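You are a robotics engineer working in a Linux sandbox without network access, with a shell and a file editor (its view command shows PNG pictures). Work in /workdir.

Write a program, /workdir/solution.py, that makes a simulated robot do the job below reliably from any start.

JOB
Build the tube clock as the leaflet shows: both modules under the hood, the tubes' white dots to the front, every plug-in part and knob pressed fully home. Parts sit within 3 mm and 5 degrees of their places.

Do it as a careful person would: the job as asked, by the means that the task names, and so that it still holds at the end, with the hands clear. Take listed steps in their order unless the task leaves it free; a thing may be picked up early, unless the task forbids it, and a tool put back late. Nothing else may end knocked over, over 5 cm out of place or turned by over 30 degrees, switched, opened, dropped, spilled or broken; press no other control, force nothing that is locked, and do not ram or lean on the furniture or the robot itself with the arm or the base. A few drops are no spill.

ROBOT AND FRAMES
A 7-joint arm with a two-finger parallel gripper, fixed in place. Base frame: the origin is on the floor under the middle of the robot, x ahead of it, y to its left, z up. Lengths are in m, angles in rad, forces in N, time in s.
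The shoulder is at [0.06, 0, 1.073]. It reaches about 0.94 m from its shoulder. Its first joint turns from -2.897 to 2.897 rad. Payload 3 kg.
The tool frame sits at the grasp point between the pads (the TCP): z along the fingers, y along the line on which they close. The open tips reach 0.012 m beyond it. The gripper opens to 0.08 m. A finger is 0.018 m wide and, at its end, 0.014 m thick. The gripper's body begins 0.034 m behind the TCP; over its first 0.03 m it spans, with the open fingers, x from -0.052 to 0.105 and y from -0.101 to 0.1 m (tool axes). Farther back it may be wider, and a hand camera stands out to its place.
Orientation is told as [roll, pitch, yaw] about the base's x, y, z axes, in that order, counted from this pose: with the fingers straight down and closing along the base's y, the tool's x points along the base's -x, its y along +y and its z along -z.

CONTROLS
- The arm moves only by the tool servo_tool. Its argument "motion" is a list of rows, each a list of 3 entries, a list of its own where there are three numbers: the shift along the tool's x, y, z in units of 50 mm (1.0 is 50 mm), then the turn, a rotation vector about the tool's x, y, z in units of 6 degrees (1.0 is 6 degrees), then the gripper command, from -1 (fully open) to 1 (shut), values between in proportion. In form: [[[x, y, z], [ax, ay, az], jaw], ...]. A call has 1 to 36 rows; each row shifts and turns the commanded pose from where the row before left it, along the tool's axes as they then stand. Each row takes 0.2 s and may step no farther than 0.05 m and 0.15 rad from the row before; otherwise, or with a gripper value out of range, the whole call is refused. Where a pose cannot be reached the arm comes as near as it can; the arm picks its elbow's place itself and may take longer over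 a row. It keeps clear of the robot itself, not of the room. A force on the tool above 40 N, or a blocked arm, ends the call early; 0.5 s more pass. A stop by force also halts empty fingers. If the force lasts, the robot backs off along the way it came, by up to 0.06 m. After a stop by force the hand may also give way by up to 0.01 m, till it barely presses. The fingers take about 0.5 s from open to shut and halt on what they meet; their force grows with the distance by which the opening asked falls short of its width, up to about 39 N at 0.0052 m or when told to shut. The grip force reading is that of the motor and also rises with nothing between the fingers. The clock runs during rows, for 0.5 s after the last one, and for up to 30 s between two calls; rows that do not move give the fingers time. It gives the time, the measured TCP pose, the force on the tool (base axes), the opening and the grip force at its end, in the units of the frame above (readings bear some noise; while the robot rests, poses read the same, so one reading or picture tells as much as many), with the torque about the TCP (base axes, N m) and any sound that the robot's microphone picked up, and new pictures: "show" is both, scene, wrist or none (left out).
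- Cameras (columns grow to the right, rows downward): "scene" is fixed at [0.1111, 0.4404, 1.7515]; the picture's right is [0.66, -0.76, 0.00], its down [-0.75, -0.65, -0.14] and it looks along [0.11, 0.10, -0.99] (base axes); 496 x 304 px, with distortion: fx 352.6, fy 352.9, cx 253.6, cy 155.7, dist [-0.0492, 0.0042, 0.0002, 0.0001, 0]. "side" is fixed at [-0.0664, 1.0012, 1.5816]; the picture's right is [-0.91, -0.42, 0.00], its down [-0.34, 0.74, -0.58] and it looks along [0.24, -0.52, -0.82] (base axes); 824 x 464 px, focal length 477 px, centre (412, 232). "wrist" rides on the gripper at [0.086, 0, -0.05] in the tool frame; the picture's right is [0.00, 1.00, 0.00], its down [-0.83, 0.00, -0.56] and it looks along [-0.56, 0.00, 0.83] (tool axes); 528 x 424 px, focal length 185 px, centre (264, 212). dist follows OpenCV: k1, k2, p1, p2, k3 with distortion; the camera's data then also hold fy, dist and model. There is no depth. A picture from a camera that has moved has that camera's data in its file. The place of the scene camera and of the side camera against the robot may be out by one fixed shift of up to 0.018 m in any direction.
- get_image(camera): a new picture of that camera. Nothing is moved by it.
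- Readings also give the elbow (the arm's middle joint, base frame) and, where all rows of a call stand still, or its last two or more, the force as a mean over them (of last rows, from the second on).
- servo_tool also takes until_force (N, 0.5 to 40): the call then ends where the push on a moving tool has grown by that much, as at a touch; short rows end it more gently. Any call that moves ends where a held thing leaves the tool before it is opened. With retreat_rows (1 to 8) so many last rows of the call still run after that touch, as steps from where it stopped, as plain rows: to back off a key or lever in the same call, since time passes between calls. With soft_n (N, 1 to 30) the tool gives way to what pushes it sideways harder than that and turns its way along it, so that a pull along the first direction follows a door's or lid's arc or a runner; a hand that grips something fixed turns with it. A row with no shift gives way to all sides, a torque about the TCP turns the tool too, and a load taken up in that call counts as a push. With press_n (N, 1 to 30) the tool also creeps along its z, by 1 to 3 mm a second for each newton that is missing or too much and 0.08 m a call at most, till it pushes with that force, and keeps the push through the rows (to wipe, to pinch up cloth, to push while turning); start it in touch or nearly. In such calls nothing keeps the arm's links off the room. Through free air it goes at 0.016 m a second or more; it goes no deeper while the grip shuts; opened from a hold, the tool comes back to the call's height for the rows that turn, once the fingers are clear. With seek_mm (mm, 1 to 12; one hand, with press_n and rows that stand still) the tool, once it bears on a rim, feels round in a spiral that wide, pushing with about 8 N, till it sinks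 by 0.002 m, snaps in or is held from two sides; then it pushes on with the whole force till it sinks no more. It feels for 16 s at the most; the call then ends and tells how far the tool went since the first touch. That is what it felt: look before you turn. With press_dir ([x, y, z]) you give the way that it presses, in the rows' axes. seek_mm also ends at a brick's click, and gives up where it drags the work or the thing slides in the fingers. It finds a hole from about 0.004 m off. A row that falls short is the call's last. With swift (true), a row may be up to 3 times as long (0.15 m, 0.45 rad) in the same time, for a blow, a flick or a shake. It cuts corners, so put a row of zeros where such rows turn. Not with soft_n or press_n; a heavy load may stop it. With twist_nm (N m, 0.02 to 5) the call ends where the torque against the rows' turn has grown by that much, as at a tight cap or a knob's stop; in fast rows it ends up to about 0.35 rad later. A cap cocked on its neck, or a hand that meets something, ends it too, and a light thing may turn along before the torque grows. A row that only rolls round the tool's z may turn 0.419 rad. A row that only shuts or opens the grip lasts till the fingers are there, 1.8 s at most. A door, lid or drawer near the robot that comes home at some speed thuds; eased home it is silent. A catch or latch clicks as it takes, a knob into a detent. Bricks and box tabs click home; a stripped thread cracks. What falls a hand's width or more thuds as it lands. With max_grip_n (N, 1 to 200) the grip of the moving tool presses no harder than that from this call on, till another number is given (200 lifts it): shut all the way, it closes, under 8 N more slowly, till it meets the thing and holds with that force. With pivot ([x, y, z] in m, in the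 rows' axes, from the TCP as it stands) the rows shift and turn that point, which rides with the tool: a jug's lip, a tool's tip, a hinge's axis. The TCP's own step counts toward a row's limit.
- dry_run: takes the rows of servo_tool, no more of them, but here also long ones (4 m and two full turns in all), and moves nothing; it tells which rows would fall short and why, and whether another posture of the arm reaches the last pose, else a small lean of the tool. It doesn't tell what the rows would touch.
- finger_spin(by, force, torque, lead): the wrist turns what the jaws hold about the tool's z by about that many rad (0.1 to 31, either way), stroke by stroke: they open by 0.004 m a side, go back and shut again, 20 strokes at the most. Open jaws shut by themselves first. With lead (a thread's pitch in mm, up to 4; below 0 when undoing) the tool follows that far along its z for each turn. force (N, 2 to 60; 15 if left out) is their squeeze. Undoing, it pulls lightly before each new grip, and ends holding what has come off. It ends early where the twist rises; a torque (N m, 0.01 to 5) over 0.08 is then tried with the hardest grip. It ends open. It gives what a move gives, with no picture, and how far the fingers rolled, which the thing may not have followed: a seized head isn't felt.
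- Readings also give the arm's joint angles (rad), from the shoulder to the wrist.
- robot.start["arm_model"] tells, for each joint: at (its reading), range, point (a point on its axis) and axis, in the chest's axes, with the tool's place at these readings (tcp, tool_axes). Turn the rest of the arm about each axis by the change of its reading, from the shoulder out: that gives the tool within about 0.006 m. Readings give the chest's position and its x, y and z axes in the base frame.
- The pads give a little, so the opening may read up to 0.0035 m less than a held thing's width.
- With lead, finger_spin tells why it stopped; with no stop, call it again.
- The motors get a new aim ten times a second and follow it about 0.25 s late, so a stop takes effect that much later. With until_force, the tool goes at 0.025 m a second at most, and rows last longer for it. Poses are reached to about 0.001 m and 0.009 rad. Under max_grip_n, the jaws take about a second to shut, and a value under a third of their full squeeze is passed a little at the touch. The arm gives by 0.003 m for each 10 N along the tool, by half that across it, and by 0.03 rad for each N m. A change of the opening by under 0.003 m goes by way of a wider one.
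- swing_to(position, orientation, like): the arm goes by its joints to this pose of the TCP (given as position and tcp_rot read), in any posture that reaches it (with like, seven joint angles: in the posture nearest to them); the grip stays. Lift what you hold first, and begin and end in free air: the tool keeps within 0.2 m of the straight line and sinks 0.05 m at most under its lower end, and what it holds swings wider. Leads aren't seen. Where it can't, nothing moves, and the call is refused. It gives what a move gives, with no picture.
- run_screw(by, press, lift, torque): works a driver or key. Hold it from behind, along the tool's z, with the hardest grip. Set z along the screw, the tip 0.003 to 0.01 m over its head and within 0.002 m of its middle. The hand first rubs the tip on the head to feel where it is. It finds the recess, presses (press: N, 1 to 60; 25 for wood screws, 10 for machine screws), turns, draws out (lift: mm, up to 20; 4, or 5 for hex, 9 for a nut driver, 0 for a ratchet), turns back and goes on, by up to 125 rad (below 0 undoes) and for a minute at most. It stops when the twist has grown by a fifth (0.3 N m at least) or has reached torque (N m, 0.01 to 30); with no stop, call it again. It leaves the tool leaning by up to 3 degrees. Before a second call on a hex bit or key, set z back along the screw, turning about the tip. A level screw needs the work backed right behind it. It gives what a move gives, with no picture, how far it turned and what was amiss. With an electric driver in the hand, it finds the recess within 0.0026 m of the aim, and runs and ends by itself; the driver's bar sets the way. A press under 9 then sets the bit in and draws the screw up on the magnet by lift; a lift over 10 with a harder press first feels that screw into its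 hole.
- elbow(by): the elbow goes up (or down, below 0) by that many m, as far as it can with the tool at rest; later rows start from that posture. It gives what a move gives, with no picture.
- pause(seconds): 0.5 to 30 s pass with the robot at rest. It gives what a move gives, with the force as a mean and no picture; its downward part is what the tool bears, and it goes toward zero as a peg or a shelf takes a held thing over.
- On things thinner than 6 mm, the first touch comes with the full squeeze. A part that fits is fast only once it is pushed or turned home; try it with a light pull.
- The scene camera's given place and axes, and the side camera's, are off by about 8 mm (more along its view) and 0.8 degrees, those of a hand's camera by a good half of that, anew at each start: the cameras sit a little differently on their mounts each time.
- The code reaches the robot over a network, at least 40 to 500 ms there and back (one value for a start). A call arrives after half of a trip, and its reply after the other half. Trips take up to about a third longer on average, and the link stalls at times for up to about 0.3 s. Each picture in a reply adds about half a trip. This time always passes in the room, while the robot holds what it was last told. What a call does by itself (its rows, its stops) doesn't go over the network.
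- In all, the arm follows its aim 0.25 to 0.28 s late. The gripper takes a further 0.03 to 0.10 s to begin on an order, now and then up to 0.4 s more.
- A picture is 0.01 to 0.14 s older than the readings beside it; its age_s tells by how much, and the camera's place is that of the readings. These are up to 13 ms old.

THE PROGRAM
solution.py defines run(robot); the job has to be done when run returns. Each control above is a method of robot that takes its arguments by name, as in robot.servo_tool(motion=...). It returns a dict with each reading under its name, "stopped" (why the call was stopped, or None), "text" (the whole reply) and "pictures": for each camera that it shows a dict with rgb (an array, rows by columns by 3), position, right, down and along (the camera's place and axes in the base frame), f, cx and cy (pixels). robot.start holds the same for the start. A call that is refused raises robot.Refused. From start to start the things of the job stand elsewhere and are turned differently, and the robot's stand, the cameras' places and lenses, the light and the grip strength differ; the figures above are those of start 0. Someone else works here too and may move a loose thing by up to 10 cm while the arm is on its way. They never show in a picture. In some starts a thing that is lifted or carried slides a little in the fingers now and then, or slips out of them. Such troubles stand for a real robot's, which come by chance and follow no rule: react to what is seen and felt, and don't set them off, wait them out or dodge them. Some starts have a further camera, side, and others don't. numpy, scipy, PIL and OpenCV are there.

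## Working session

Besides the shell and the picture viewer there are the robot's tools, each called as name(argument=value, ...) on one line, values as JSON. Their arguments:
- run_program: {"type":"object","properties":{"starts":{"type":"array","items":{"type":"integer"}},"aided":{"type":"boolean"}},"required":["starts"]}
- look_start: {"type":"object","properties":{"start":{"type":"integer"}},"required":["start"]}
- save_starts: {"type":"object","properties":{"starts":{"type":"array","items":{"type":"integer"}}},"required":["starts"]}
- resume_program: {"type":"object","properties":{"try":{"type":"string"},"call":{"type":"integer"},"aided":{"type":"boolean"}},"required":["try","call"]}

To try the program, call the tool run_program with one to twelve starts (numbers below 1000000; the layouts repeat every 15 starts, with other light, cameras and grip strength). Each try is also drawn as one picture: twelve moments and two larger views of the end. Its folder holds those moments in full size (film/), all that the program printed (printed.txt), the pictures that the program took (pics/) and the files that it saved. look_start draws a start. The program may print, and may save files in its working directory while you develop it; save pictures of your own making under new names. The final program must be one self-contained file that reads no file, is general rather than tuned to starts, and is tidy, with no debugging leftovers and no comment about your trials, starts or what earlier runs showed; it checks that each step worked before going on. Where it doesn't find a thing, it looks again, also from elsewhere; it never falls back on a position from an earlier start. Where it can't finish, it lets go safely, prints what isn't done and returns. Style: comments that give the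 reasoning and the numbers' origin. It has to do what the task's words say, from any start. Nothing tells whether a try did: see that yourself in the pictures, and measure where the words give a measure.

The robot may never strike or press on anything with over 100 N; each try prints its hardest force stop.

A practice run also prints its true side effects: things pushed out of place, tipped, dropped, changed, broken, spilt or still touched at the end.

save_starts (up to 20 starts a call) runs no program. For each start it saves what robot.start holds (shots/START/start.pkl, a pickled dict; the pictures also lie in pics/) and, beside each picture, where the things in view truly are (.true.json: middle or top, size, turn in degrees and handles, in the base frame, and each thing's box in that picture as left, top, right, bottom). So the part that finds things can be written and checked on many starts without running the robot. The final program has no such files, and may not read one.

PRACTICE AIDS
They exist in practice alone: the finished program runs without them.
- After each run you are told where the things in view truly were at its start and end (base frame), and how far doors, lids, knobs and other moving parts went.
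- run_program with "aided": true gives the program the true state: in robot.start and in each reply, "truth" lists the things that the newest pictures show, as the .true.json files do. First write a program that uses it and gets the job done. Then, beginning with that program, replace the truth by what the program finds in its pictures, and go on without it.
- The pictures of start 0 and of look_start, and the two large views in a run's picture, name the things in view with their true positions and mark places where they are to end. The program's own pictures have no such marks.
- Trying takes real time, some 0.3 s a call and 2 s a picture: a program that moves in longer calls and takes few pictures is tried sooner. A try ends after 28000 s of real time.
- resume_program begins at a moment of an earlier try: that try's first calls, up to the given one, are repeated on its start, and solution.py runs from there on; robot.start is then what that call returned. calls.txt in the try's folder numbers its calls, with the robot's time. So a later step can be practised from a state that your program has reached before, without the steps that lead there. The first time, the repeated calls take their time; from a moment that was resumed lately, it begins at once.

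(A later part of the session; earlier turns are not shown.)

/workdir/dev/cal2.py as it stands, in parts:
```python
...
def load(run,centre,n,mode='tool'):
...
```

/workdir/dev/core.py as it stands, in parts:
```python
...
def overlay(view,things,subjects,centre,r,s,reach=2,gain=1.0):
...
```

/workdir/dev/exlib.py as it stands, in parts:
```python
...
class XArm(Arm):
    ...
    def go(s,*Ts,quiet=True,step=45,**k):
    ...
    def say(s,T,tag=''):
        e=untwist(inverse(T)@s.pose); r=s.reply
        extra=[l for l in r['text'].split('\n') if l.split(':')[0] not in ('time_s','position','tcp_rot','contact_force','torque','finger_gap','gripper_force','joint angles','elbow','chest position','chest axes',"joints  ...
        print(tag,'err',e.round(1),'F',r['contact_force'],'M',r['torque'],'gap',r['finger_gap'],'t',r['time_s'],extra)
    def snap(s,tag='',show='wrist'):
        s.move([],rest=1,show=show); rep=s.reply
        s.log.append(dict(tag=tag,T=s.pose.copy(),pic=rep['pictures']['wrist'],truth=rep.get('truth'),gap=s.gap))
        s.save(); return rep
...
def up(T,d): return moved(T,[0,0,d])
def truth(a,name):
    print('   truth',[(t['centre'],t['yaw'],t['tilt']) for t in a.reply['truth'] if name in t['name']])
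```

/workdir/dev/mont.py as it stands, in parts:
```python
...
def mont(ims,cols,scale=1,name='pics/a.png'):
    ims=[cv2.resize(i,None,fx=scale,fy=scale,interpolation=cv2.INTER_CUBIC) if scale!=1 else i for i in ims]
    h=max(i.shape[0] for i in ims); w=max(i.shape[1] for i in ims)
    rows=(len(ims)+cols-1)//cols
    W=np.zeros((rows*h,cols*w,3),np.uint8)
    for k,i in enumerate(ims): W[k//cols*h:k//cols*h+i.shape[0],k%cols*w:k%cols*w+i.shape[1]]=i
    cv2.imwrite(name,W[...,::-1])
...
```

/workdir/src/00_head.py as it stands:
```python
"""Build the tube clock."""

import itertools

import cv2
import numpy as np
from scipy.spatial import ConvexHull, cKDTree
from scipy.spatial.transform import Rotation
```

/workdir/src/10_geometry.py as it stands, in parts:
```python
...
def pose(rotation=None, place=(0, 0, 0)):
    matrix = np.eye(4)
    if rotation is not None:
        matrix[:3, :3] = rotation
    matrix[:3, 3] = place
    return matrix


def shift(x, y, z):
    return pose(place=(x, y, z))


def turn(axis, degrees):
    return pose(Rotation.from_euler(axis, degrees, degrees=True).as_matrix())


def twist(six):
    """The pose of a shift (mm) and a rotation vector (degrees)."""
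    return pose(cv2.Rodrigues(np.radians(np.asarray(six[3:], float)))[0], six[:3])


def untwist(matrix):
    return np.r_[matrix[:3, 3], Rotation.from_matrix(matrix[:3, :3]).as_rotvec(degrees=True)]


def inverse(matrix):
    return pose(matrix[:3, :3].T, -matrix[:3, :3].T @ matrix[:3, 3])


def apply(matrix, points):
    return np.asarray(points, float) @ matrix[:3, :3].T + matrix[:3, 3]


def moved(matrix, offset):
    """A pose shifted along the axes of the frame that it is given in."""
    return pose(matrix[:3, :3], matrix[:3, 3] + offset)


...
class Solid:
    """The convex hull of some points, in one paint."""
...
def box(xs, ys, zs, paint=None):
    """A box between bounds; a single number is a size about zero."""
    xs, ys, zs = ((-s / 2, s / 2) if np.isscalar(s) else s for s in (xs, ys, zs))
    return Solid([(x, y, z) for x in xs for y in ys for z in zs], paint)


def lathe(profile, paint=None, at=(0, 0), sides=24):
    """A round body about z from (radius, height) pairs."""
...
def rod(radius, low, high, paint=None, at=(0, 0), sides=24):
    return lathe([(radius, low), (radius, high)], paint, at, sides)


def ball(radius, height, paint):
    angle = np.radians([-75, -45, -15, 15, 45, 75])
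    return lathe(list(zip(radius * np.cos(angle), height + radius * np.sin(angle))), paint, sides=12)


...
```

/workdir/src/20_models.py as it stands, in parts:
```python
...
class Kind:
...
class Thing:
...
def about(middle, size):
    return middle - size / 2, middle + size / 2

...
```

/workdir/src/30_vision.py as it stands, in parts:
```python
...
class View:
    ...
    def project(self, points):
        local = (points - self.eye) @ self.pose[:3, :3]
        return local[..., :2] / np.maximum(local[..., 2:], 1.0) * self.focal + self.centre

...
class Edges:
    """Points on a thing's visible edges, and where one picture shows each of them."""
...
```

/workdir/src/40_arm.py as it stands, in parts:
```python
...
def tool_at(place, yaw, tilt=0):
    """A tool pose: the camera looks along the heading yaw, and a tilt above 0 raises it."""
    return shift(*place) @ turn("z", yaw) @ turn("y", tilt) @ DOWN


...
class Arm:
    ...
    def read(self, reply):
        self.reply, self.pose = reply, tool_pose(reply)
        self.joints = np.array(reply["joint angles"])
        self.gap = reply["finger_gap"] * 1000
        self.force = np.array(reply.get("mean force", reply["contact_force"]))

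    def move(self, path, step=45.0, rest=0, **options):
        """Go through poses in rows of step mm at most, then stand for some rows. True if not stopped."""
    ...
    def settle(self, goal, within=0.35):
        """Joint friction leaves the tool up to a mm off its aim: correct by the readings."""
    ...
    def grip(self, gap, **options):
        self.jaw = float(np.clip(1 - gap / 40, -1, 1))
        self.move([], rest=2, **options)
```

View /workdir/pics/a.png

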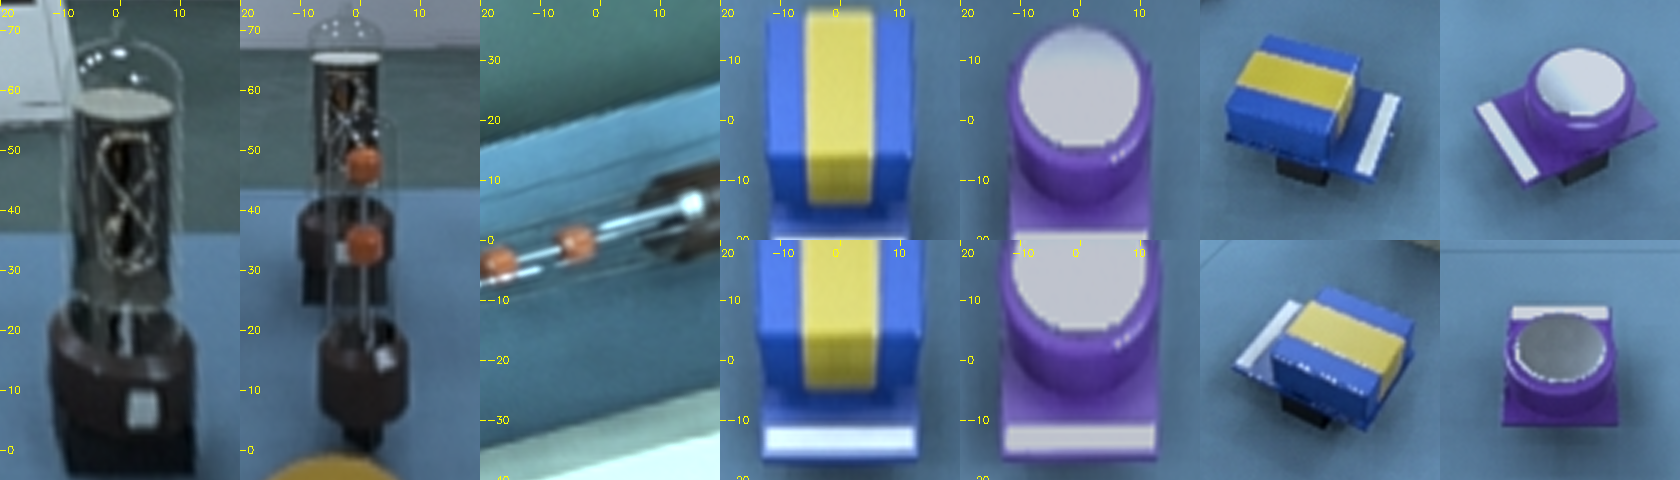

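View /workdir/pics/b.png

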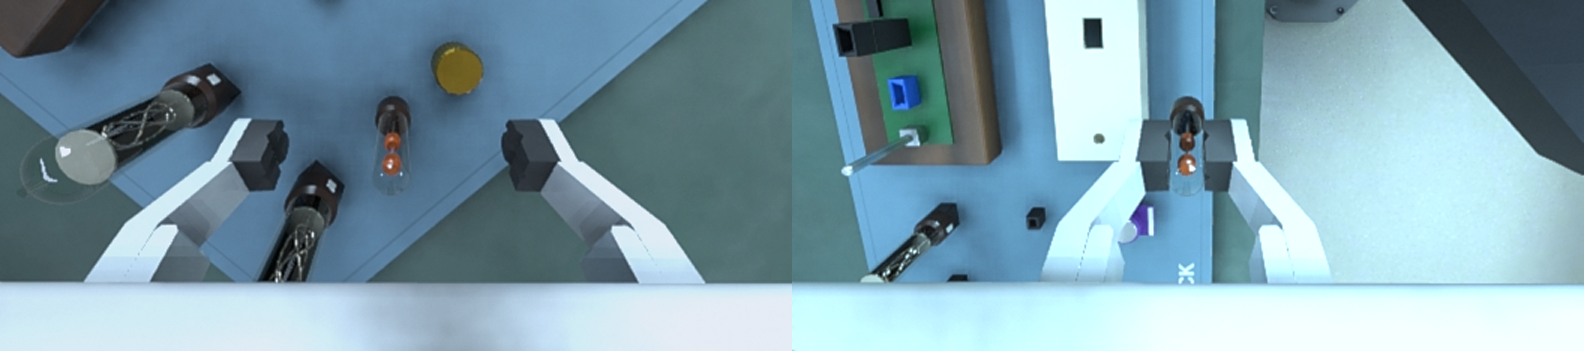

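```bash
cd /workdir; cat > dev/dims.py <<'E'
from cal2 import *
from scipy.optimize import least_squares
def keyed(back,front,d,z,paint,at=(0,0)):
    return Solid([(at[0]+s*w/2,at[1]+y,h) for w,y in((back,d/2),(front,-d/2)) for s in(-1,1) for h in z],paint)
def base(P):
    S=[box(P['wl'],P['ww'],(0,P['wh']),'wood'),box(P['pl'],P['pw'],(P['wh'],P['ph']),'circuit')]
    for s in(-1,1):
        for u in(P['t1'],P['t2']): S+=[box(about(s*u,P['sw']),P['sd'],(P['ph'],P['sh']),'black')]
        S+=[box(about(s*P['mu'],P['mw']),P['md'],(P['ph'],P['mh']),'blue' if s<0 else 'purple')]
        S+=[box(about(s*P['ku'],P['bw']),P['bw'],(P['ph'],P['bh']),'steel'),rod(P['kr'],P['bh'],P['kh'],'steel',(s*P['ku'],0),12)]
        S+=[box(about(s*P['cu'],P['cw']),about(P['cv'],P['cd']),(P['ph'],P['ch']),'black')]
    return S+[box(P['lw'],P['ld'],(P['ph'],P['lh']),'black')]
BP=dict(wl=344,ww=90,wh=22,pl=304,pw=46,ph=23.6,t1=34,t2=72,sw=19,sd=11,sh=54,mu=112,mw=21,md=11,mh=32,ku=143,bw=12,bh=30,kr=3,kh=65,cu=52,cw=18,cv=15,cd=7,ch=26,lw=10,ld=8,lh=54)
def hood(P):
    return [box(P['l'],P['w'],(0,P['h']),'cream')]+[box(about(s*u,P['a']),P['b'],(31,P['h']+.02),'hole') for s in(-1,1) for u in(P['t1'],P['t2'])]+[box(P['c'],P['d'],(31,P['h']+.02),'hole')]+[rod(P['r'],31,P['h']+.02,'hole',(s*P['ku'],0),12) for s in(-1,1)]
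HP=dict(l=320,w=58,h=32,a=19.6,b=11.6,t1=34,t2=72,c=11,d=9.5,r=3.7,ku=144)
def blue(P):
    return [box(P['w'],(P['f'],P['b']),(8,P['t']),'blue'),box(P['bw'],(P['bf'],P['bb']),(P['t'],P['h']),'blue'),box(P['yw'],(P['bf']-.2,P['bb']+.2),(P['t'],P['h']+.2),'yellow'),box(P['sw'],(P['sf'],P['sb']),(9,P['t']+.1),'white'),box(P['hw'],about(P['hv'],P['hd']),(-2,8),'black')]
UP_=dict(w=26,f=-18,b=18,t=9.6,bw=24,bf=-8,bb=16,h=21,yw=11,sw=24,sf=-16.5,sb=-12.5,hw=21,hv=0,hd=11)
def purple(P):
    return [box(P['w'],(P['f'],P['b']),(8,P['t']),'purple'),rod(P['r'],P['t'],P['h'],'purple',(0,P['v'])),rod(P['r2'],P['t'],P['h2'],'white',(0,P['v'])),box(P['sw'],(P['sf'],P['sb']),(9,P['t']+.1),'white'),box(P['hw'],about(P['hv'],P['hd']),(-2,8),'black')]
PP=dict(w=26,f=-18,b=18,t=9.6,r=12,h=18,v=4,r2=10,h2=20,sw=24,sf=-16.5,sb=-12.5,hw=21,hv=0,hd=11)
def tube(P):
    return [keyed(P['pb'],P['pf'],P['pd'],(P['p0'],8),'black'),lathe([(P['r'],P['z0']),(P['r'],P['z1']),(P['r2'],P['z2'])],'brown'),rod(P['ra'],P['a0'],P['a1'],'anode'),rod(P['rm'],P['a1'],P['a1']+.6,'mica'),box(P['dw'],(-P['dr'],-11),(P['d0'],P['d1']),'white')]
TP=dict(pb=14,pf=10,pd=6,p0=0,r=12,z0=8,z1=17,r2=10.3,z2=19,ra=8,a0=25,a1=55,rm=8.3,dw=5,dr=12.5,d0=10,d1=15)
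def lamp(P):
    return [box(P['pw'],P['pd'],(P['p0'],8),'black'),lathe([(P['r'],P['z0']),(P['r'],P['z1']),(P['r2'],P['z2'])],'brown'),ball(P['rb'],P['b1'],'orange'),ball(P['rb'],P['b2'],'orange')]
LP=dict(pw=6,pd=4,p0=0,r=8,z0=8,z1=17,r2=6.5,z2=19,rb=3.2,b1=33,b2=46)
def knob(P): return [lathe([(P['r'],0),(P['r'],P['z1']),(P['r2'],P['h'])],'brass')]
KP=dict(r=10,z1=15,r2=9,h=16)
def holder(P): return [box(P['w'],P['d'],(0,P['h']),'black')]
def fit(build,P,insts,sig=1.0):
    """insts: (pose, views, other things, pose spread)"""
    keys=list(P); n=len(keys); x=np.zeros(n+6*len(insts))
    spread=np.r_[[sig]*n,np.concatenate([i[3] for i in insts])]
    par=lambda x:{k:P[k]+d for k,d in zip(keys,x)}
    for reach in(5,3,2,2,2):
        K=Kind('x',build(par(x))); G=[]; off=np.cumsum([0]+[len(s.points) for s in K.looks.solids])
        allE=np.vstack([s.edges[:,:2]+o for s,o in zip(K.looks.solids,off)])
        for j,(T,views,others,_) in enumerate(insts):
            t=Thing(K,T@twist(x[n+6*j:n+6*j+6]))
            for v in views:
                e=Edges(v,t,others+[t],reach)
                if not len(e.points): continue
                a,b=K.looks.ends[:,0],K.looks.ends[:,1]; d=b-a
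                s=np.clip(((e.points[:,None]-a)*d).sum(2)/(d*d).sum(1),0,1)
                dist=np.linalg.norm(a+s[...,None]*d-e.points[:,None],axis=2)+1e3*(K.looks.owner!=e.owner[:,None]); k=dist.argmin(1)
                G.append((j,v,e,allE[k],s[np.arange(len(k)),k][:,None]))
        def res(x):
            pts=np.vstack([s.points for s in build(par(x))]); r=[]
            for j,v,e,ij,s in G:
                X=pts[ij[:,0]]*(1-s)+pts[ij[:,1]]*s
                r.append(((v.project(apply(insts[j][0]@twist(x[n+6*j:n+6*j+6]),X))-e.target)*e.across).sum(1)*e.weight/2)
            return np.r_[np.concatenate(r),x/spread]
        r=least_squares(res,x,loss='cauchy',f_scale=reach/3,max_nfev=8,diff_step=None); x=r.x
    sd=np.sqrt(np.diag(np.linalg.pinv(r.jac.T@r.jac)))
    print(build.__name__,' '.join(f'{k}={v:.1f}'+('?' if s>.3 else '') for (k,v),s in zip(par(x).items(),sd)),'| poses',x[n:].reshape(-1,6).round(1).tolist())
    return Kind('x',build(par(x))),[T@twist(x[n+6*j:n+6*j+6]) for j,(T,*_) in enumerate(insts)]
L,V,th=load('runs/007_start1/log.pkl',(318.2,417.2,750),9); M=th[1].pose
L0,V0,th0=load('runs/004_start0/log.pkl',(247.49,558.6,750),10); M0=th0[1].pose
L3,V3,th3=load('runs/003_start1/log.pkl',(318.2,417.2,750),11); M3=th3[1].pose
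FL=[.5,.5,.01,.01,.01,.3]; FX=[.01]*6
fit(hood,HP,[(th[2].pose,V[:9],th[:2],FL),(th0[2].pose,V0[:10],th0[:2],FL)])
K,(B,B0)=fit(base,BP,[(M@shift(0,60,0),V[:13],th,FL),(M0@shift(0,60,0),V0[:10],th0,FL)]); th.append(Thing(K,B)); th0.append(Thing(K,B0))
ims=[]
K,(T,)=fit(blue,UP_,[(M@shift(225,-86,2),V[22:26],th,[1,.01,.01,.01,.01,1])],1.5); t=Thing(K,T); ims+=[overlay(V[i],th+[t],[t],T[:3,3]+[0,0,10],40,3.3) for i in(22,23)]
K,(T,)=fit(purple,PP,[(M@shift(-225,-86,2),V[26:30],th,[1,.01,.01,.01,.01,1])],1.5); t=Thing(K,T); ims+=[overlay(V[i],th+[t],[t],T[:3,3]+[0,0,10],40,3.3) for i in(27,29)]
lying=M0@shift(304,9,11)@turn('z',-1)@turn('x',93)@turn('z',90)@shift(0,0,-34)
K,Ts=fit(tube,TP,[(M@shift(300,70,2),V[30:33],th,FL),(M3@shift(300,70,2),[V3[13]],th3,FL),(M3@shift(230,70,2),[V3[13]],th3,FL),(lying,V0[16:20],th0,[2,2,2,4,4,10])],1.5)
t=Thing(K,Ts[0]); ims+=[overlay(V[30],th+[t],[t],Ts[0][:3,3]+[0,0,35],66,2)]
t=Thing(K,Ts[3]); ims+=[overlay(V0[18],th0+[t],[t],apply(Ts[3],[0,0,30]),66,2)]
K,Ts=fit(lamp,LP,[(M0@shift(-388,-61,-10)@turn('z',25),V0[12:15],th0,[1,1,.3,.01,.01,1]),(M@shift(-296,15,0)@turn('z',-44),V[17:19],th,[1,1,.01,.01,.01,1]),(M3@shift(-296,15,0)@turn('z',-44),[V3[15]],th3,[1,1,.01,.01,.01,1])],1.5)
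t=Thing(K,Ts[0]); ims+=[overlay(V0[i],th0+[t],[t],Ts[0][:3,3]+[0,0,28],66,2) for i in(12,14)]
K,Ts=fit(knob,KP,[(M0@shift(282,-4,0),V0[16:20],th0,[2,2,.01,.01,.01,.01]),(M0@shift(-316,-10,0),V0[20:22],th0,[2,2,.01,.01,.01,.01])])
fit(holder,dict(w=19,d=11,h=10),[(M0@shift(300,70,0),V0[15:20],th0,[1,1,.01,.01,.01,.1])])
fit(holder,dict(w=10,d=8,h=10),[(M@shift(-229,-6,0),[V[13],V[26],V[27],V[28],V[29]],th,[3,3,.01,.01,.01,.1])])
mont(ims,4)
E
time python3 dev/dims.py
```

```text
tool [ 0.35  0.43 -1.38  0.02 -0.08 -0.03  0.21 -0.04 -0.14  0.05 -0.09 -0.06 -0.01 -0.02  0.01] 0.869 0.185
tool [-2.08 -4.83  1.48  0.13  0.29  0.17 -1.29  0.02 -0.42 -0.01  1.2  -0.12 -0.03 -0.06 -0.03] 0.87 0.276
tool [-0.13  0.03 -1.21  0.01 -0.12  0.02  0.8  -0.2  -0.3  -0.02 -0.03 -0.31  0.06 -0.18 -0.02] 0.944 0.272
hood l=320.2 w=58.1 h=31.0 a=19.5 b=11.9 t1=34.0 t2=71.9 c=10.8 d=8.7 r=3.6 ku=144.0 | poses [[0.0, 0.0, 1.0, 0.0, -0.0, 0.0], [0.0, 0.0, 1.0, 0.0, 0.0, 0.0]]
base wl=342.4 ww=88.0 wh=15.6 pl=305.6 pw=45.7 ph=18.5 t1=34.0 t2=72.0 sw=18.4 sd=11.0 sh=49.1 mu=112.0 mw=20.3 md=10.5 mh=27.2 ku=144.0 bw=12.1 bh=25.1 kr=2.9 kh=59.7 cu=53.0 cw=17.7 cv=13.5 cd=6.9 ch=21.2 lw=9.6 ld=7.8 lh=48.8 | poses [[-0.1, 0.1, 5.7, 0.1, 0.0, -0.0], [1.3, 0.0, 5.8, 0.3, 0.1, 0.0]]
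blue w=24.5 f=-16.9? b=18.4? t=11.1 bw=24.7 bf=-5.8 bb=17.6 h=21.0 yw=11.5 sw=24.7 sf=-16.5 sb=-12.4 hw=20.9 hv=0.9 hd=12.2? | poses [[-0.3, 0.0, 0.0, 0.0, -0.0, 0.2]]
purple w=25.8 f=-17.1? b=18.8 t=10.2 r=12.5 h=17.9 v=5.1 r2=10.1 h2=19.1 sw=24.7 sf=-16.1 sb=-12.1 hw=22.0? hv=1.4 hd=11.9? | poses [[-0.1, 0.0, 1.0, -0.0, 0.0, 0.1]]
tube pb=14.4? pf=9.9? pd=5.7 p0=1.2 r=11.7 z0=8.7 z1=17.6 r2=10.2? z2=18.7 ra=7.8 a0=27.1 a1=55.7 rm=8.1 dw=4.1 dr=12.5 d0=11.4 d1=15.8 | poses [[-0.1, -0.3, 0.0, -0.0, -0.0, 0.1], [-0.5, -1.3, -0.0, -0.0, -0.0, 0.0], [0.1, -1.0, -0.0, -0.0, 0.0, -0.0], [-0.2, 0.2, -0.4, 3.0, -0.3, 8.8]]
lamp pw=5.5 pd=3.9? p0=0.7? r=7.5 z0=8.0? z1=16.7? r2=6.0 z2=19.1? rb=3.0 b1=33.6? b2=46.9 | poses [[1.2, -0.3, 0.4, 0.0, 0.0, 0.1], [-0.3, 0.4, 0.0, -0.0, 0.0, -0.0], [-0.2, 0.1, -0.0, -0.0, 0.0, -0.1]]
knob r=10.3 z1=14.2? r2=9.7 h=15.7 | poses [[1.1, -0.2, 0.5, -0.0, 0.0, -0.0], [0.5, 1.0, 0.0, 0.0, -0.0, 0.0]]
holder w=20.1 d=12.9 h=9.9 | poses [[1.0, -0.1, -0.0, 0.0, -0.0, 0.0]]
holder w=12.1 d=7.3 h=10.1 | poses [[-1.3, -0.2, 0.0, 0.0, -0.0, -0.0]]
real	1m55.239s
user	2m13.126s
sys	0m1.383s
```

View /workdir/pics/a.png

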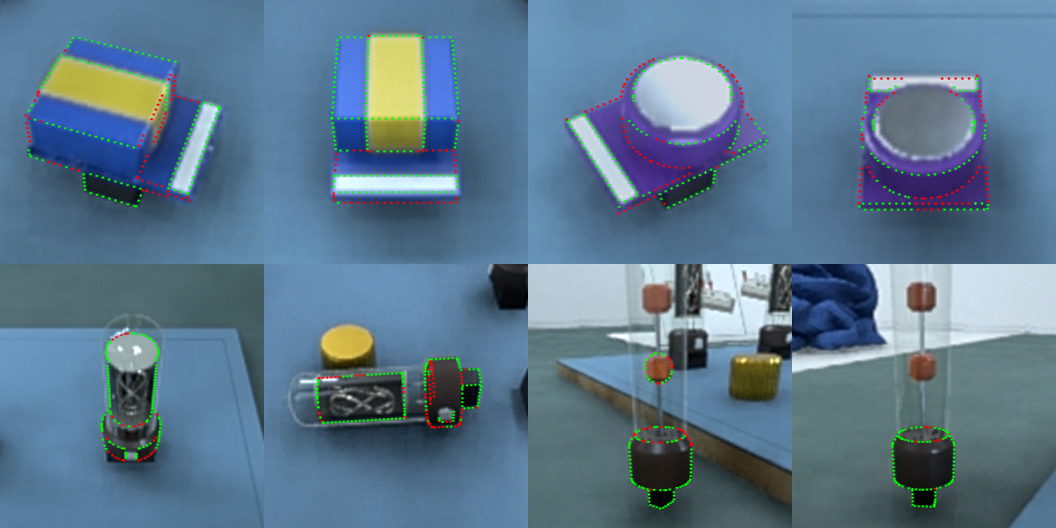

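```bash
cd /workdir
cat > dev/ex5.py <<'E'
def run(robot):
    a=XArm(robot); M=pose(place=(318.2,417.2,750))@turn('z',-45)
    def tool(u,v,z,yaw=0,tilt=0): return M@tool_at((u,v,z),90+yaw,tilt)
    def here(): return untwist(inverse(M)@a.pose)[:3].round(1)
    def pick(T,gap,n=200):
        a.jaw=1-gap/40
        a.go(up(T,130),up(T,25)); a.settle(up(T,25)); a.go(T,step=10); a.settle(T); a.say(T,'pick'); a.grip(0,max_grip_n=n); print('gap',a.gap,here(),a.reply['gripper_force'],a.force)
        d=inverse(T)@a.pose
        a.go(up(a.aim,15),step=3,quiet=False); a.go(up(T,130)); a.snap('held'); return d
    def put(T,depth,name,gap):
        A=up(T,depth+3)
        a.go(up(T,100),up(T,depth+15)); a.go(A,step=5); a.settle(A); a.say(A,name+' above'); a.snap('above')
        a.go(up(T,-1),step=2,until_force=3,quiet=False); print('  at',here())
        for n in (5,10,20,30):
            a.move([],rest=5,press_n=n); a.aim=a.pose; a.say(T,f'press {n}'); 
        a.grip(gap); a.go(up(a.pose,90)); a.snap('placed'); truth(a,name)
    pick(tool(225,-80,25.5,90),45); put(tool(-112,65,48.5,90),8,'blue',45)
    pick(tool(-225,-81,24.5,90),45); put(tool(112,64,47.5,90),8,'purple',45)
    pick(tool(0,-70,24,90),80); put(tool(0,60,46,90),14,'hood',80)
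    pick(tool(-296,15,42,46),35); put(tool(0,60,89,90),8,'lamp',35)
    pick(tool(-230,70,47,90),40); put(tool(-34,60,92,90),8,'tube',40)
    pick(tool(270,-21,14,90),40); put(tool(144,60,70,90),11,'knob',40)
    truth(a,'base')
E
cat src/00_head.py src/10_geometry.py src/40_arm.py dev/exlib.py dev/ex5.py > solution.py
```

```text
(no output)
```

run_program(starts=[1], aided=true)

```text
start 1: the program ran to its end; ended at 219 s after 173 calls; force stops 0; side effects: none; picture: runs/008_start1/film.png
truly, at the start (base frame, m): clock hood middle [0.269, 0.368, 0.766], turned -45.0 degrees; blue power module middle [0.417, 0.198, 0.762], turned -45.0 degrees; purple timer module middle [0.099, 0.516, 0.762], turned -45.0 degrees; number tube middle [0.156, 0.679, 0.786], turned -45.0 degrees; number tube middle [0.205, 0.629, 0.786], turned -45.0 degrees; number tube middle [0.53, 0.304, 0.786], turned -45.0 degrees; number tube middle [0.58, 0.255, 0.786], turned -45.0 degrees; colon lamp middle [0.12, 0.637, 0.779], turned -89.0 degrees; brass knob middle [0.092, 0.615, 0.758], turned -45.0 degrees; brass knob middle [0.495, 0.212, 0.758], turned -45.0 degrees; clock base middle [0.361, 0.46, 0.783], turned -45.0 degrees; clock board middle [0.318, 0.417, 0.75], turned -45.0 degrees; clock leaflet middle [0.632, 0.564, 0.873], turned -35.0 degrees
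truly, at the end (base frame, m): clock hood middle [0.361, 0.46, 0.796], turned -45.0 degrees; blue power module middle [0.282, 0.539, 0.786], turned -45.0 degrees; purple timer module middle [0.449, 0.39, 0.783], turned -44.0 degrees; number tube middle [0.156, 0.679, 0.786], turned -45.0 degrees; number tube middle [0.335, 0.486, 0.837], turned -45.0 degrees; number tube middle [0.531, 0.304, 0.786], turned -45.0 degrees; number tube middle [0.58, 0.255, 0.786], turned -45.0 degrees; colon lamp middle [0.358, 0.463, 0.833], turned -45.0 degrees; brass knob middle [0.092, 0.616, 0.758], turned -45.0 degrees; brass knob middle [0.461, 0.357, 0.827], turned -49.0 degrees; clock base middle [0.36, 0.459, 0.783], turned -45.0 degrees; clock board middle [0.319, 0.418, 0.75], turned -45.0 degrees; clock leaflet middle [0.632, 0.564, 0.873], turned -35.0 degrees
1 t 160.9 []
tube above err [-0.4  0.5  0.1 -0.2 -0.2 -0.1] F [0.5, 0.3, 0.4] M [-0.03, -0.01, 0.02] gap 0.0181 t 169.9 []
 err [ 0.5  0.6 -7.8 -0.2 -0.2 -0.1] F [-0.7, 1.0, 0.3] M [0.01, 0.03, 0.0] gap 0.0181 t 172.5 ["stopped in row 4: the force on the tool changed by as much as was asked; the commanded pose now lies on the row's line, as far along as the tool got"]
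  at [-33.5  59.4  98.8]
press 5 err [ 0.3  0.5 -6.5 -0.2 -0.1 -0.1] F [-0.7, -1.7, 4.7] M [-0.07, 0.02, -0.03] gap 0.0181 t 174.1 ['mean force: [-1.03, -1.23, 4.24]']
press 10 err [ 0.2  0.3 -6.4 -0.3  0.  -0.1] F [-0.8, -3.8, 10.1] M [-0.18, 0.07, -0.04] gap 0.0181 t 175.8 ['mean force: [-2.38, -2.52, 9.28]']
press 20 err [-0.4 -0.2 -6.3 -0.3  0.1 -0.2] F [-4.7, -5.8, 21.2] M [-0.34, 0.04, -0.03] gap 0.0181 t 177.5 ['mean force: [-3.79, -5.27, 19.05]']
press 30 err [-0.9 -0.5 -5.9  0.1  0.3 -0.3] F [-7.4, -5.9, 31.0] M [-0.38, 0.09, -0.02] gap 0.0181 t 179.2 ['mean force: [-6.3, -6.15, 28.19]']
   truth [([0.156, 0.679, 0.786], -45.0, 0), ([0.335, 0.486, 0.837], -45.0, 5), ([0.531, 0.304, 0.786], -45.0, 0), ([0.58, 0.255, 0.786], -45.0, 0)]
pick err [ 0.3 -0.6  0.1  0.1 -0.1  0. ] F [0.6, -0.2, 0.0] M [0.0, -0.02, 0.01] gap 0.0404 t 194.8 []
gap 19.5 [270.3 -20.6  13.8] 41.8 [-0.26 -0.06  0.22]
 err [ 0.1 -0.5  0.3  0.1 -0.1  0. ] F [0.6, 0.1, -0.1] M [-0.03, 0.02, 0.03] gap 0.0195 t 197.7 []
knob above err [ 0.1  0.7 -0.4  0.1  0.4  0. ] F [-0.1, 0.1, -0.5] M [-0.01, -0.02, -0.06] gap 0.0195 t 206.7 []
 err [ -0.2   0.7 -14.3   0.1   0.4   0. ] F [0.3, -0.5, -0.7] M [-0.01, 0.05, -0.01] gap 0.0195 t 208.8 ["stopped in row 2: the force on the tool changed by as much as was asked; the commanded pose now lies on the row's line, as far along as the tool got"]
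  at [143.8  59.3  83.3]
press 5 err [ -0.2   0.3 -13.2   0.1   0.5   0. ] F [-0.9, -1.6, 4.7] M [-0.07, 0.0, 0.01] gap 0.0195 t 210.4 ['mean force: [-1.33, -0.91, 4.37]']
press 10 err [ -0.2  -0.4 -13.5   0.3   0.5   0. ] F [-0.8, -0.3, 7.9] M [-0.06, -0.06, 0.01] gap 0.0195 t 212.1 ['mean force: [-1.67, -0.96, 8.59]']
press 20 err [ -0.3  -0.8 -12.7   0.3   0.6   0. ] F [-3.9, -3.1, 18.7] M [-0.16, -0.01, 0.02] gap 0.0195 t 213.8 ['mean force: [-3.7, -2.6, 17.98]']
press 30 err [ -0.5  -1.2 -11.9   0.4   0.4   0. ] F [-6.3, -4.0, 29.4] M [-0.11, 0.12, -0.03] gap 0.0195 t 215.4 ['mean force: [-5.98, -5.25, 28.04]']
   truth [([0.092, 0.616, 0.758], -45.0, 0), ([0.461, 0.357, 0.827], -49.0, 3)]
   truth [([0.36, 0.459, 0.783], -45.0, 0)]
```

```bash
cd /workdir; cat > dev/pr.sh <<'E'
#!/bin/bash
d=$(ls -d runs/*/ | tail -1); sed -e 's/the force on the tool changed by as much as was asked; the commanded pose now lies on the row.s line, as far along as the tool got/TOUCH/' -e "s/'mean force: /'mF/" -e 's/  */ /g' $d/printed.txt | cut -c1-${1:-230}
E
chmod +x dev/pr.sh; dev/pr.sh
```

```text
pick err [-0.4 -0. -0.5 0.1 0.1 -0.1] F [-0.3, -0.3, 0.0] M [0.01, 0.02, 0.01] gap 0.0449 t 12.9 []
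gap 23.099999999999998 [224.6 -80.1 26. ] 42.2 [-0.2 0. -0.11]
 err [ 0.6 -0.4 0.3 0. 0.1 -0.2] F [0.0, -0.5, -0.2] M [0.0, 0.02, 0.01] gap 0.0231 t 15.8 []
blue above err [-0.1 -0.5 0.1 -0.2 -0.2 0.1] F [0.0, -0.5, -1.1] M [-0.02, -0.04, -0.02] gap 0.0231 t 25.7 []
 err [ -0. -0.1 -10.5 -0.1 -0.2 0.1] F [-0.6, -0.7, 0.7] M [0.01, 0.02, -0.02] gap 0.0231 t 27.9 ["stopped in row 3: TOUCH"]
 at [-112. 65.1 58. ]
press 5 err [ 0.1 -0.2 -6.1 -0.2 -0.2 0.1] F [-1.6, -2.7, 6.9] M [-0.05, 0.05, 0.01] gap 0.0231 t 29.6 ['mF[-0.9, -1.12, 3.49]']
press 10 err [-0.3 -0.1 -3.5 -0.2 -0.2 0.1] F [-1.3, -2.2, 7.2] M [-0.06, 0.07, 0.0] gap 0.0231 t 31.3 ['mF[-1.52, -2.46, 6.49]']
press 20 err [-0.3 -0.2 -1.1 -0.2 -0.2 0.1] F [-2.5, -6.9, 18.9] M [-0.26, 0.1, 0.03] gap 0.0231 t 33.0 ['mF[-3.02, -6.12, 16.94]', 'heard: snap']
press 30 err [-0.3 -0.3 -1. -0.3 -0.2 0. ] F [-5.5, -11.7, 30.3] M [-0.35, 0.15, 0.01] gap 0.0231 t 34.6 ['mF[-4.83, -11.25, 29.08]']
 truth [([0.282, 0.539, 0.786], -45.0, 1)]
pick err [ 0.1 -0.7 0.1 -0.1 0.2 0. ] F [0.1, 0.5, 0.2] M [0.02, 0.03, 0.0] gap 0.0449 t 49.5 []
gap 33.9 [-225.5 -83.1 24.5] 41.8 [-2.23 -3.1 0.37]
 err [ 0.1 0.5 -0.3 0.1 -0. -0.2] F [0.4, 0.5, -0.2] M [-0.03, 0.0, 0.02] gap 0.0339 t 52.4 []
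purple above err [-0.1 -0.5 0.2 -0.4 0. -0.1] F [-0.6, 0.1, -0.5] M [0.0, 0.0, -0.01] gap 0.0339 t 62.3 []
 err [ 0.1 -0.4 -6.7 -0.2 -0. 0. ] F [0.1, 0.6, 0.5] M [0.02, -0.01, -0.04] gap 0.0339 t 64.8 ["stopped in row 5: TOUCH"]
 at [112.1 64.4 53.2]
press 5 err [ 0.1 -0.8 -5.5 0. 0. 0. ] F [1.4, 0.5, 4.6] M [0.01, 0.03, 0.0] gap 0.0339 t 66.5 ['mF[-0.38, -0.59, 4.69]']
press 10 err [ 0.1 -1. -5.5 0. 0. 0. ] F [-0.5, -0.4, 9.8] M [-0.03, 0.0, 0.01] gap 0.0339 t 68.2 ['mF[-0.74, -0.55, 9.39]']
press 20 err [-0.1 -3.2 -4.6 0.3 0. 0. ] F [0.2, -0.9, 20.3] M [0.01, 0.03, -0.01] gap 0.0339 t 69.8 ['mF[-1.01, -1.04, 18.35]']
press 30 err [ 0.1 -5. -4. 0.7 0. 0. ] F [1.8, 2.6, 26.7] M [-0.01, 0.01, 0.03] gap 0.0336 t 71.5 ['mF[0.25, 0.24, 28.0]']
 truth [([0.454, 0.395, 0.783], -45.0, 35)]
pick err [-0.2 0.2 -0.9 0. -0.3 0. ] F [-0.7, 0.2, 0.3] M [-0.03, 0.0, -0.06] gap 0.0797 t 85.8 []
gap 57.8 [ -0.1 -70.3 24.8] 42.5 [-0.05 -0.28 0.91]
 err [ 0.3 -0.1 -0.1 0. -0.3 0. ] F [0.3, 0.9, -1.0] M [-0.01, 0.01, 0.01] gap 0.0578 t 88.8 []
hood above err [-0.4 -0.5 0.2 -0. 0.2 0. ] F [0.7, -0.6, -1.1] M [0.02, -0.01, -0.02] gap 0.0578 t 97.4 []
 err [ -0.1 -0.8 -14.9 0. 0.4 -0. ] F [-1.0, -0.8, -0.9] M [-0.17, -0.18, -0.06] gap 0.0578 t 100.0 ["stopped in row 5: TOUCH"]
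 at [-0.1 60.8 59.9]
press 5 err [ 0. -0.4 -11.9 0.2 0.8 -0.2] F [-0.3, 1.5, 3.4] M [-0.36, -0.39, 0.08] gap 0.0578 t 101.6 ['mF[0.11, 0.33, 2.56]']
press 10 err [-0.1 -1.1 -8.8 0.1 0.7 -0.1] F [-1.0, -0.2, 9.7] M [-0.41, -0.26, 0.04] gap 0.0578 t 103.3 ['mF[-0.22, -0.1, 5.79]']
press 20 err [-0.1 -1.2 -8.7 0. 0.6 -0.1] F [-3.0, -3.6, 17.7] M [-0.49, -0.15, 0.04] gap 0.0578 t 104.9 ['mF[-2.85, -3.02, 17.73]']
press 30 err [-0.3 -1.5 -8.7 0. 0.4 -0.1] F [-4.4, -6.7, 29.2] M [-0.46, -0.05, 0.11] gap 0.0578 t 106.6 ['mF[-4.68, -6.51, 28.25]']
 truth [([0.362, 0.461, 0.796], -45.0, 3)]
pick err [-0.1 0.3 -0.1 0. 0. 0.1] F [-0.3, -0.6, 0.1] M [-0.05, -0.02, -0.01] gap 0.0354 t 121.1 []
gap 11.0 [-296.2 15.8 42.3] 41.6 [0.73 0.3 1.6 ]
 err [-0.1 0.2 0.5 0. -0. -0.2] F [-0.3, -0.2, 0.7] M [0.03, 0.02, -0.01] gap 0.011 t 124.0 []
lamp above err [ 0.1 -0.5 0. -0. 0.2 0. ] F [1.2, -0.4, 0.0] M [-0.02, 0.01, 0.02] gap 0.011 t 133.7 []
 err [ 0.4 0.5 -8.7 -0. 0.2 0. ] F [-0.7, 0.0, 0.8] M [-0.01, -0.03, 0.04] gap 0.0111 t 136.0 ["stopped in row 3: TOUCH"]
 at [ 0.4 59.5 96.7]
press 5 err [ 0.3 0.3 -7.5 -0.1 0.3 0. ] F [-2.2, -2.3, 4.6] M [-0.1, 0.04, 0.03] gap 0.0111 t 137.6 ['mF[-1.74, -2.03, 4.86]']
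press 10 err [ 0.1 0. -7.4 -0.2 0.3 0. ] F [-2.7, -2.5, 9.8] M [-0.16, 0.05, 0.01] gap 0.0111 t 139.3 ['mF[-3.43, -4.24, 9.02]']
press 20 err [-0.1 -0.2 -7.5 -0.1 -0. 0. ] F [-3.2, -5.3, 20.1] M [-0.3, 0.01, -0.01] gap 0.0111 t 141.0 ['mF[-3.55, -5.92, 19.02]']
press 30 err [-0.4 -0.7 -7.2 -0. -0.1 -0.1] F [-5.2, -5.2, 27.6] M [-0.31, 0.08, -0.02] gap 0.0111 t 142.7 ['mF[-6.18, -7.48, 28.46]']
 truth [([0.359, 0.461, 0.833], -45.0, 5)]
pick err [-0.1 -0. 0.1 -0.1 -0. 0.1] F [-0.2, 0.5, -0.7] M [0.02, 0.01, 0.02] gap 0.0401 t 157.9 []
gap 18.1 [-230. 70. 48.] 42.5 [ 0.01 -0.3 0.71]
 err [-0.1 -0.1 -0.5 -0.1 0. -0.4] F [0.6, 0.4, -0.1] M [-0.02, -0.03, 0.0] gap 0.0181 t 160.9 []
tube above err [-0.4 0.5 0.1 -0.2 -0.2 -0.1] F [0.5, 0.3, 0.4] M [-0.03, -0.01, 0.02] gap 0.0181 t 169.9 []
 err [ 0.5 0.6 -7.8 -0.2 -0.2 -0.1] F [-0.7, 1.0, 0.3] M [0.01, 0.03, 0.0] gap 0.0181 t 172.5 ["stopped in row 4: TOUCH"]
 at [-33.5 59.4 98.8]
press 5 err [ 0.3 0.5 -6.5 -0.2 -0.1 -0.1] F [-0.7, -1.7, 4.7] M [-0.07, 0.02, -0.03] gap 0.0181 t 174.1 ['mF[-1.03, -1.23, 4.24]']
press 10 err [ 0.2 0.3 -6.4 -0.3 0. -0.1] F [-0.8, -3.8, 10.1] M [-0.18, 0.07, -0.04] gap 0.0181 t 175.8 ['mF[-2.38, -2.52, 9.28]']
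press 20 err [-0.4 -0.2 -6.3 -0.3 0.1 -0.2] F [-4.7, -5.8, 21.2] M [-0.34, 0.04, -0.03] gap 0.0181 t 177.5 ['mF[-3.79, -5.27, 19.05]']
press 30 err [-0.9 -0.5 -5.9 0.1 0.3 -0.3] F [-7.4, -5.9, 31.0] M [-0.38, 0.09, -0.02] gap 0.0181 t 179.2 ['mF[-6.3, -6.15, 28.19]']
 truth [([0.156, 0.679, 0.786], -45.0, 0), ([0.335, 0.486, 0.837], -45.0, 5), ([0.531, 0.304, 0.786], -45.0, 0), ([0.58, 0.255, 0.786], -45.0, 0)]
pick err [ 0.3 -0.6 0.1 0.1 -0.1 0. ] F [0.6, -0.2, 0.0] M [0.0, -0.02, 0.01] gap 0.0404 t 194.8 []
gap 19.5 [270.3 -20.6 13.8] 41.8 [-0.26 -0.06 0.22]
 err [ 0.1 -0.5 0.3 0.1 -0.1 0. ] F [0.6, 0.1, -0.1] M [-0.03, 0.02, 0.03] gap 0.0195 t 197.7 []
knob above err [ 0.1 0.7 -0.4 0.1 0.4 0. ] F [-0.1, 0.1, -0.5] M [-0.01, -0.02, -0.06] gap 0.0195 t 206.7 []
 err [ -0.2 0.7 -14.3 0.1 0.4 0. ] F [0.3, -0.5, -0.7] M [-0.01, 0.05, -0.01] gap 0.0195 t 208.8 ["stopped in row 2: TOUCH"]
 at [143.8 59.3 83.3]
press 5 err [ -0.2 0.3 -13.2 0.1 0.5 0. ] F [-0.9, -1.6, 4.7] M [-0.07, 0.0, 0.01] gap 0.0195 t 210.4 ['mF[-1.33, -0.91, 4.37]']
press 10 err [ -0.2 -0.4 -13.5 0.3 0.5 0. ] F [-0.8, -0.3, 7.9] M [-0.06, -0.06, 0.01] gap 0.0195 t 212.1 ['mF[-1.67, -0.96, 8.59]']
press 20 err [ -0.3 -0.8 -12.7 0.3 0.6 0. ] F [-3.9, -3.1, 18.7] M [-0.16, -0.01, 0.02] gap 0.0195 t 213.8 ['mF[-3.7, -2.6, 17.98]']
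press 30 err [ -0.5 -1.2 -11.9 0.4 0.4 0. ] F [-6.3, -4.0, 29.4] M [-0.11, 0.12, -0.03] gap 0.0195 t 215.4 ['mF[-5.98, -5.25, 28.04]']
 truth [([0.092, 0.616, 0.758], -45.0, 0), ([0.461, 0.357, 0.827], -49.0, 3)]
 truth [([0.36, 0.459, 0.783], -45.0, 0)]
```

```bash
cd /workdir; cat > dev/ex5.py <<'E'
def run(robot):
    a=XArm(robot); M=pose(place=(318.2,417.2,750))@turn('z',-45)
    def tool(u,v,z,yaw=0,tilt=0): return M@tool_at((u,v,z),90+yaw,tilt)
    def here(): return untwist(inverse(M)@a.pose)[:3].round(1)
    def pick(T,gap,n=200):
        a.jaw=1-gap/40
        a.go(up(T,130),up(T,25)); a.settle(up(T,25)); a.go(T,step=10); a.settle(T); a.grip(0,max_grip_n=n); print('gap',round(a.gap,1),here())
        a.go(up(a.aim,15),step=3); a.go(up(T,130)); a.snap('held')
    def put(T,depth,name,gap,seek=0,off=(0,0),soft=None,ns=(10,14,20)):
        print('==',name,seek,off,soft)
        A=moved(T,M[:3,:3]@[off[0],off[1],depth+3])
        a.go(up(T,100),up(A,12)); a.go(A,step=5); a.settle(A); a.snap('above')
        a.move([up(A,-depth-4)],step=2,until_force=3); a.say(T,'touch')
        if seek:
            a.move([],rest=2,press_n=10,seek_mm=seek); a.say(T,'seek')
        for n in ns:
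            a.move([],rest=6,press_n=n,**({'soft_n':soft} if soft else {})); a.say(T,f'press {n}'); 
        a.read(robot.pause(seconds=1)); print('  after pause',a.force,here())
        a.aim=a.pose; a.move([up(a.aim,max(0,a.force[2])*0.3)],step=2,rest=2);  print('  unloaded',a.force,here())
        a.aim=a.pose
        a.grip(gap); a.go(up(a.pose,90)); a.snap('placed'); truth(a,name)
    pick(tool(225,-80,26.5,90),45); put(tool(-112,65,49.5,90),8,'blue',45,soft=2)
    pick(tool(-225,-81,26.5,90),45); put(tool(112,64,49.5,90),8,'purple',45,seek=3,off=(1.5,1.5))
    pick(tool(0,-70,24,90),80); put(tool(0,60,46,90),14,'hood',80,soft=2,ns=(4,8))
    pick(tool(-296,15,42,46),35); put(tool(0,60,89,90),8,'lamp',35,soft=2)
    pick(tool(-230,70,47,90),40); put(tool(-34,60,92,90),8,'tube',40,soft=2,off=(1,1))
    pick(tool(-300,70,47,90),40); put(tool(-72,60,92,90),8,'tube',40,seek=4,off=(-2,2),soft=2)
    pick(tool(230,70,47,90),40); put(tool(34,60,92,90),8,'tube',40,off=(0,-1))
    pick(tool(270,-21,14,90),40); put(tool(144,60,70,90),11,'knob',40,soft=2)
    pick(tool(-300,-21,14,90),40); put(tool(-144,60,70,90),11,'knob',40,seek=3,off=(1.5,-1.5),soft=2)
    truth(a,'base')
E
cat src/00_head.py src/10_geometry.py src/40_arm.py dev/exlib.py dev/ex5.py > solution.py
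sed -i "s/print(tag,'err',e.round(1),'F',r\['contact_force'\],'M',r\['torque'\],'gap',r\['finger_gap'\],'t',r\['time_s'\],extra)/print(tag,e.round(1),'F',r['contact_force'],'t',r['time_s'],[x for x in extra if 'mean force' not in x])/" solution.py dev/exlib.py
```

```text
(no output)
```

run_program(starts=[1], aided=true)

```text
start 1: the program ran to its end; ended at 353 s after 257 calls; force stops 0; side effects: none; picture: runs/009_start1/film.png
truly, at the start (base frame, m): clock hood middle [0.269, 0.368, 0.766], turned -45.0 degrees; blue power module middle [0.417, 0.198, 0.762], turned -45.0 degrees; purple timer module middle [0.099, 0.516, 0.762], turned -45.0 degrees; number tube middle [0.156, 0.679, 0.786], turned -45.0 degrees; number tube middle [0.205, 0.629, 0.786], turned -45.0 degrees; number tube middle [0.53, 0.304, 0.786], turned -45.0 degrees; number tube middle [0.58, 0.255, 0.786], turned -45.0 degrees; colon lamp middle [0.12, 0.637, 0.779], turned -89.0 degrees; brass knob middle [0.092, 0.615, 0.758], turned -45.0 degrees; brass knob middle [0.495, 0.212, 0.758], turned -45.0 degrees; clock base middle [0.361, 0.46, 0.783], turned -45.0 degrees; clock board middle [0.318, 0.417, 0.75], turned -45.0 degrees; clock leaflet middle [0.632, 0.564, 0.873], turned -35.0 degrees
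truly, at the end (base frame, m): clock hood middle [0.36, 0.459, 0.788], turned -45.0 degrees; blue power module middle [0.282, 0.539, 0.786], turned -45.0 degrees; purple timer module middle [0.44, 0.381, 0.786], turned -45.0 degrees; number tube middle [0.31, 0.511, 0.831], turned -45.0 degrees; number tube middle [0.337, 0.484, 0.83], turned -45.0 degrees; number tube middle [0.385, 0.436, 0.83], turned -45.0 degrees; number tube middle [0.58, 0.255, 0.786], turned -45.0 degrees; colon lamp middle [0.361, 0.46, 0.825], turned -44.0 degrees; brass knob middle [0.259, 0.561, 0.814], turned -45.0 degrees; brass knob middle [0.463, 0.358, 0.814], turned -45.0 degrees; clock base middle [0.361, 0.46, 0.783], turned -45.0 degrees; clock board middle [0.318, 0.417, 0.75], turned -45.0 degrees; clock leaflet middle [0.632, 0.564, 0.873], turned -35.0 degrees
 0), ([0.337, 0.484, 0.83], -45.0, 0), ([0.53, 0.304, 0.786], -45.0, 0), ([0.58, 0.255, 0.786], -45.0, 0)]
gap 17.9 [230.1  70.   47.2]
== tube 0 (0, -1) None
touch [ 0.4 -0.3 -6.7 -0.  -0.2 -0.2] F [0.3, 1.3, -0.8] t 261.1 ["stopped in row 5: the force on the tool changed by as much as was asked; the commanded pose now lies on the row's line, as far along as the tool got"]
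press 10 [ 0.1 -0.4 -3.4  0.1 -0.2 -0.2] F [-0.5, -1.7, 9.6] t 263.0 []
press 14 [ 0.2 -0.2  0.5  0.1 -0.1 -0.1] F [-1.6, -3.4, 14.5] t 264.9 ['heard: snap']
press 20 [ 0.1 -0.4  0.6 -0.  -0.1 -0.1] F [-2.1, -3.9, 19.1] t 266.8 []
  after pause [-2.48 -4.14 19.36] [34.  60.5 91.4]
  unloaded [ 0.37 -0.29  6.96] [34.  60.3 91.5]
   truth [([0.31, 0.511, 0.831], -45.0, 0), ([0.337, 0.484, 0.83], -45.0, 0), ([0.385, 0.436, 0.83], -45.0, 0), ([0.58, 0.255, 0.786], -45.0, 0)]
gap 19.7 [270.8 -21.6  14.5]
== knob 0 (0, 0) 2
touch [ 0.5 -0.1 -0.7 -0.1  0.1 -0.1] F [0.2, 0.4, 0.6] t 300.1 ['heard: snap', "stopped in row 8: the force on the tool changed by as much as was asked; the commanded pose now lies on the row's line, as far along as the tool got"]
press 10 [ 0.5 -0.1 -0.7  0.1  0.1 -0.1] F [-1.2, -2.2, 10.3] t 302.0 []
press 14 [ 0.5 -0.1 -0.6  0.3  0.1 -0.1] F [-0.1, -0.1, 12.9] t 303.9 []
press 20 [ 0.5 -0.1 -0.6  0.5  0.1 -0.1] F [-1.9, -0.8, 19.6] t 305.8 []
  after pause [-1.47 -0.75 19.75] [144.5  60.1  70.6]
  unloaded [2.46 2.86 7.11] [144.5  60.1  70.6]
   truth [([0.092, 0.615, 0.758], -45.0, 0), ([0.463, 0.358, 0.814], -45.0, 0)]
gap 19.3 [-299.5  -21.1   13.7]
== knob 3 (1.5, -1.5) 2
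touch [ 1.5  1.7 -9.8  0.1 -0.1  0.1] F [0.6, 0.4, 0.3] t 336.1 ["stopped in row 4: the force on the tool changed by as much as was asked; the commanded pose now lies on the row's line, as far along as the tool got"]
seek [ 0.2  0.1  0.6 -0.   0.1  0. ] F [0.4, 0.8, 0.7] t 340.1 ['the tool went since the first touch: [0.0002, 0.0021, -0.0101]', 'heard: snap', 'stopped in row 2: it sank and bears again, or is held from two sides; the commanded pose is now the measured one']
press 10 [0.2 0.1 0.6 0.1 0.  0. ] F [-0.5, 0.3, 10.0] t 342.0 []
press 14 [0.2 0.1 0.6 0.1 0.  0. ] F [-1.3, -2.1, 15.0] t 343.9 []
press 20 [0.2 0.1 0.6 0.3 0.  0. ] F [-1.7, -2.4, 18.9] t 345.8 []
  after pause [-0.99 -2.35 19.12] [-143.8   59.9   69.3]
  unloaded [0.29 1.72 9.39] [-143.8   59.9   69.3]
   truth [([0.259, 0.561, 0.814], -45.0, 0), ([0.463, 0.358, 0.814], -45.0, 0)]
   truth [([0.361, 0.46, 0.783], -45.0, 0)]
```

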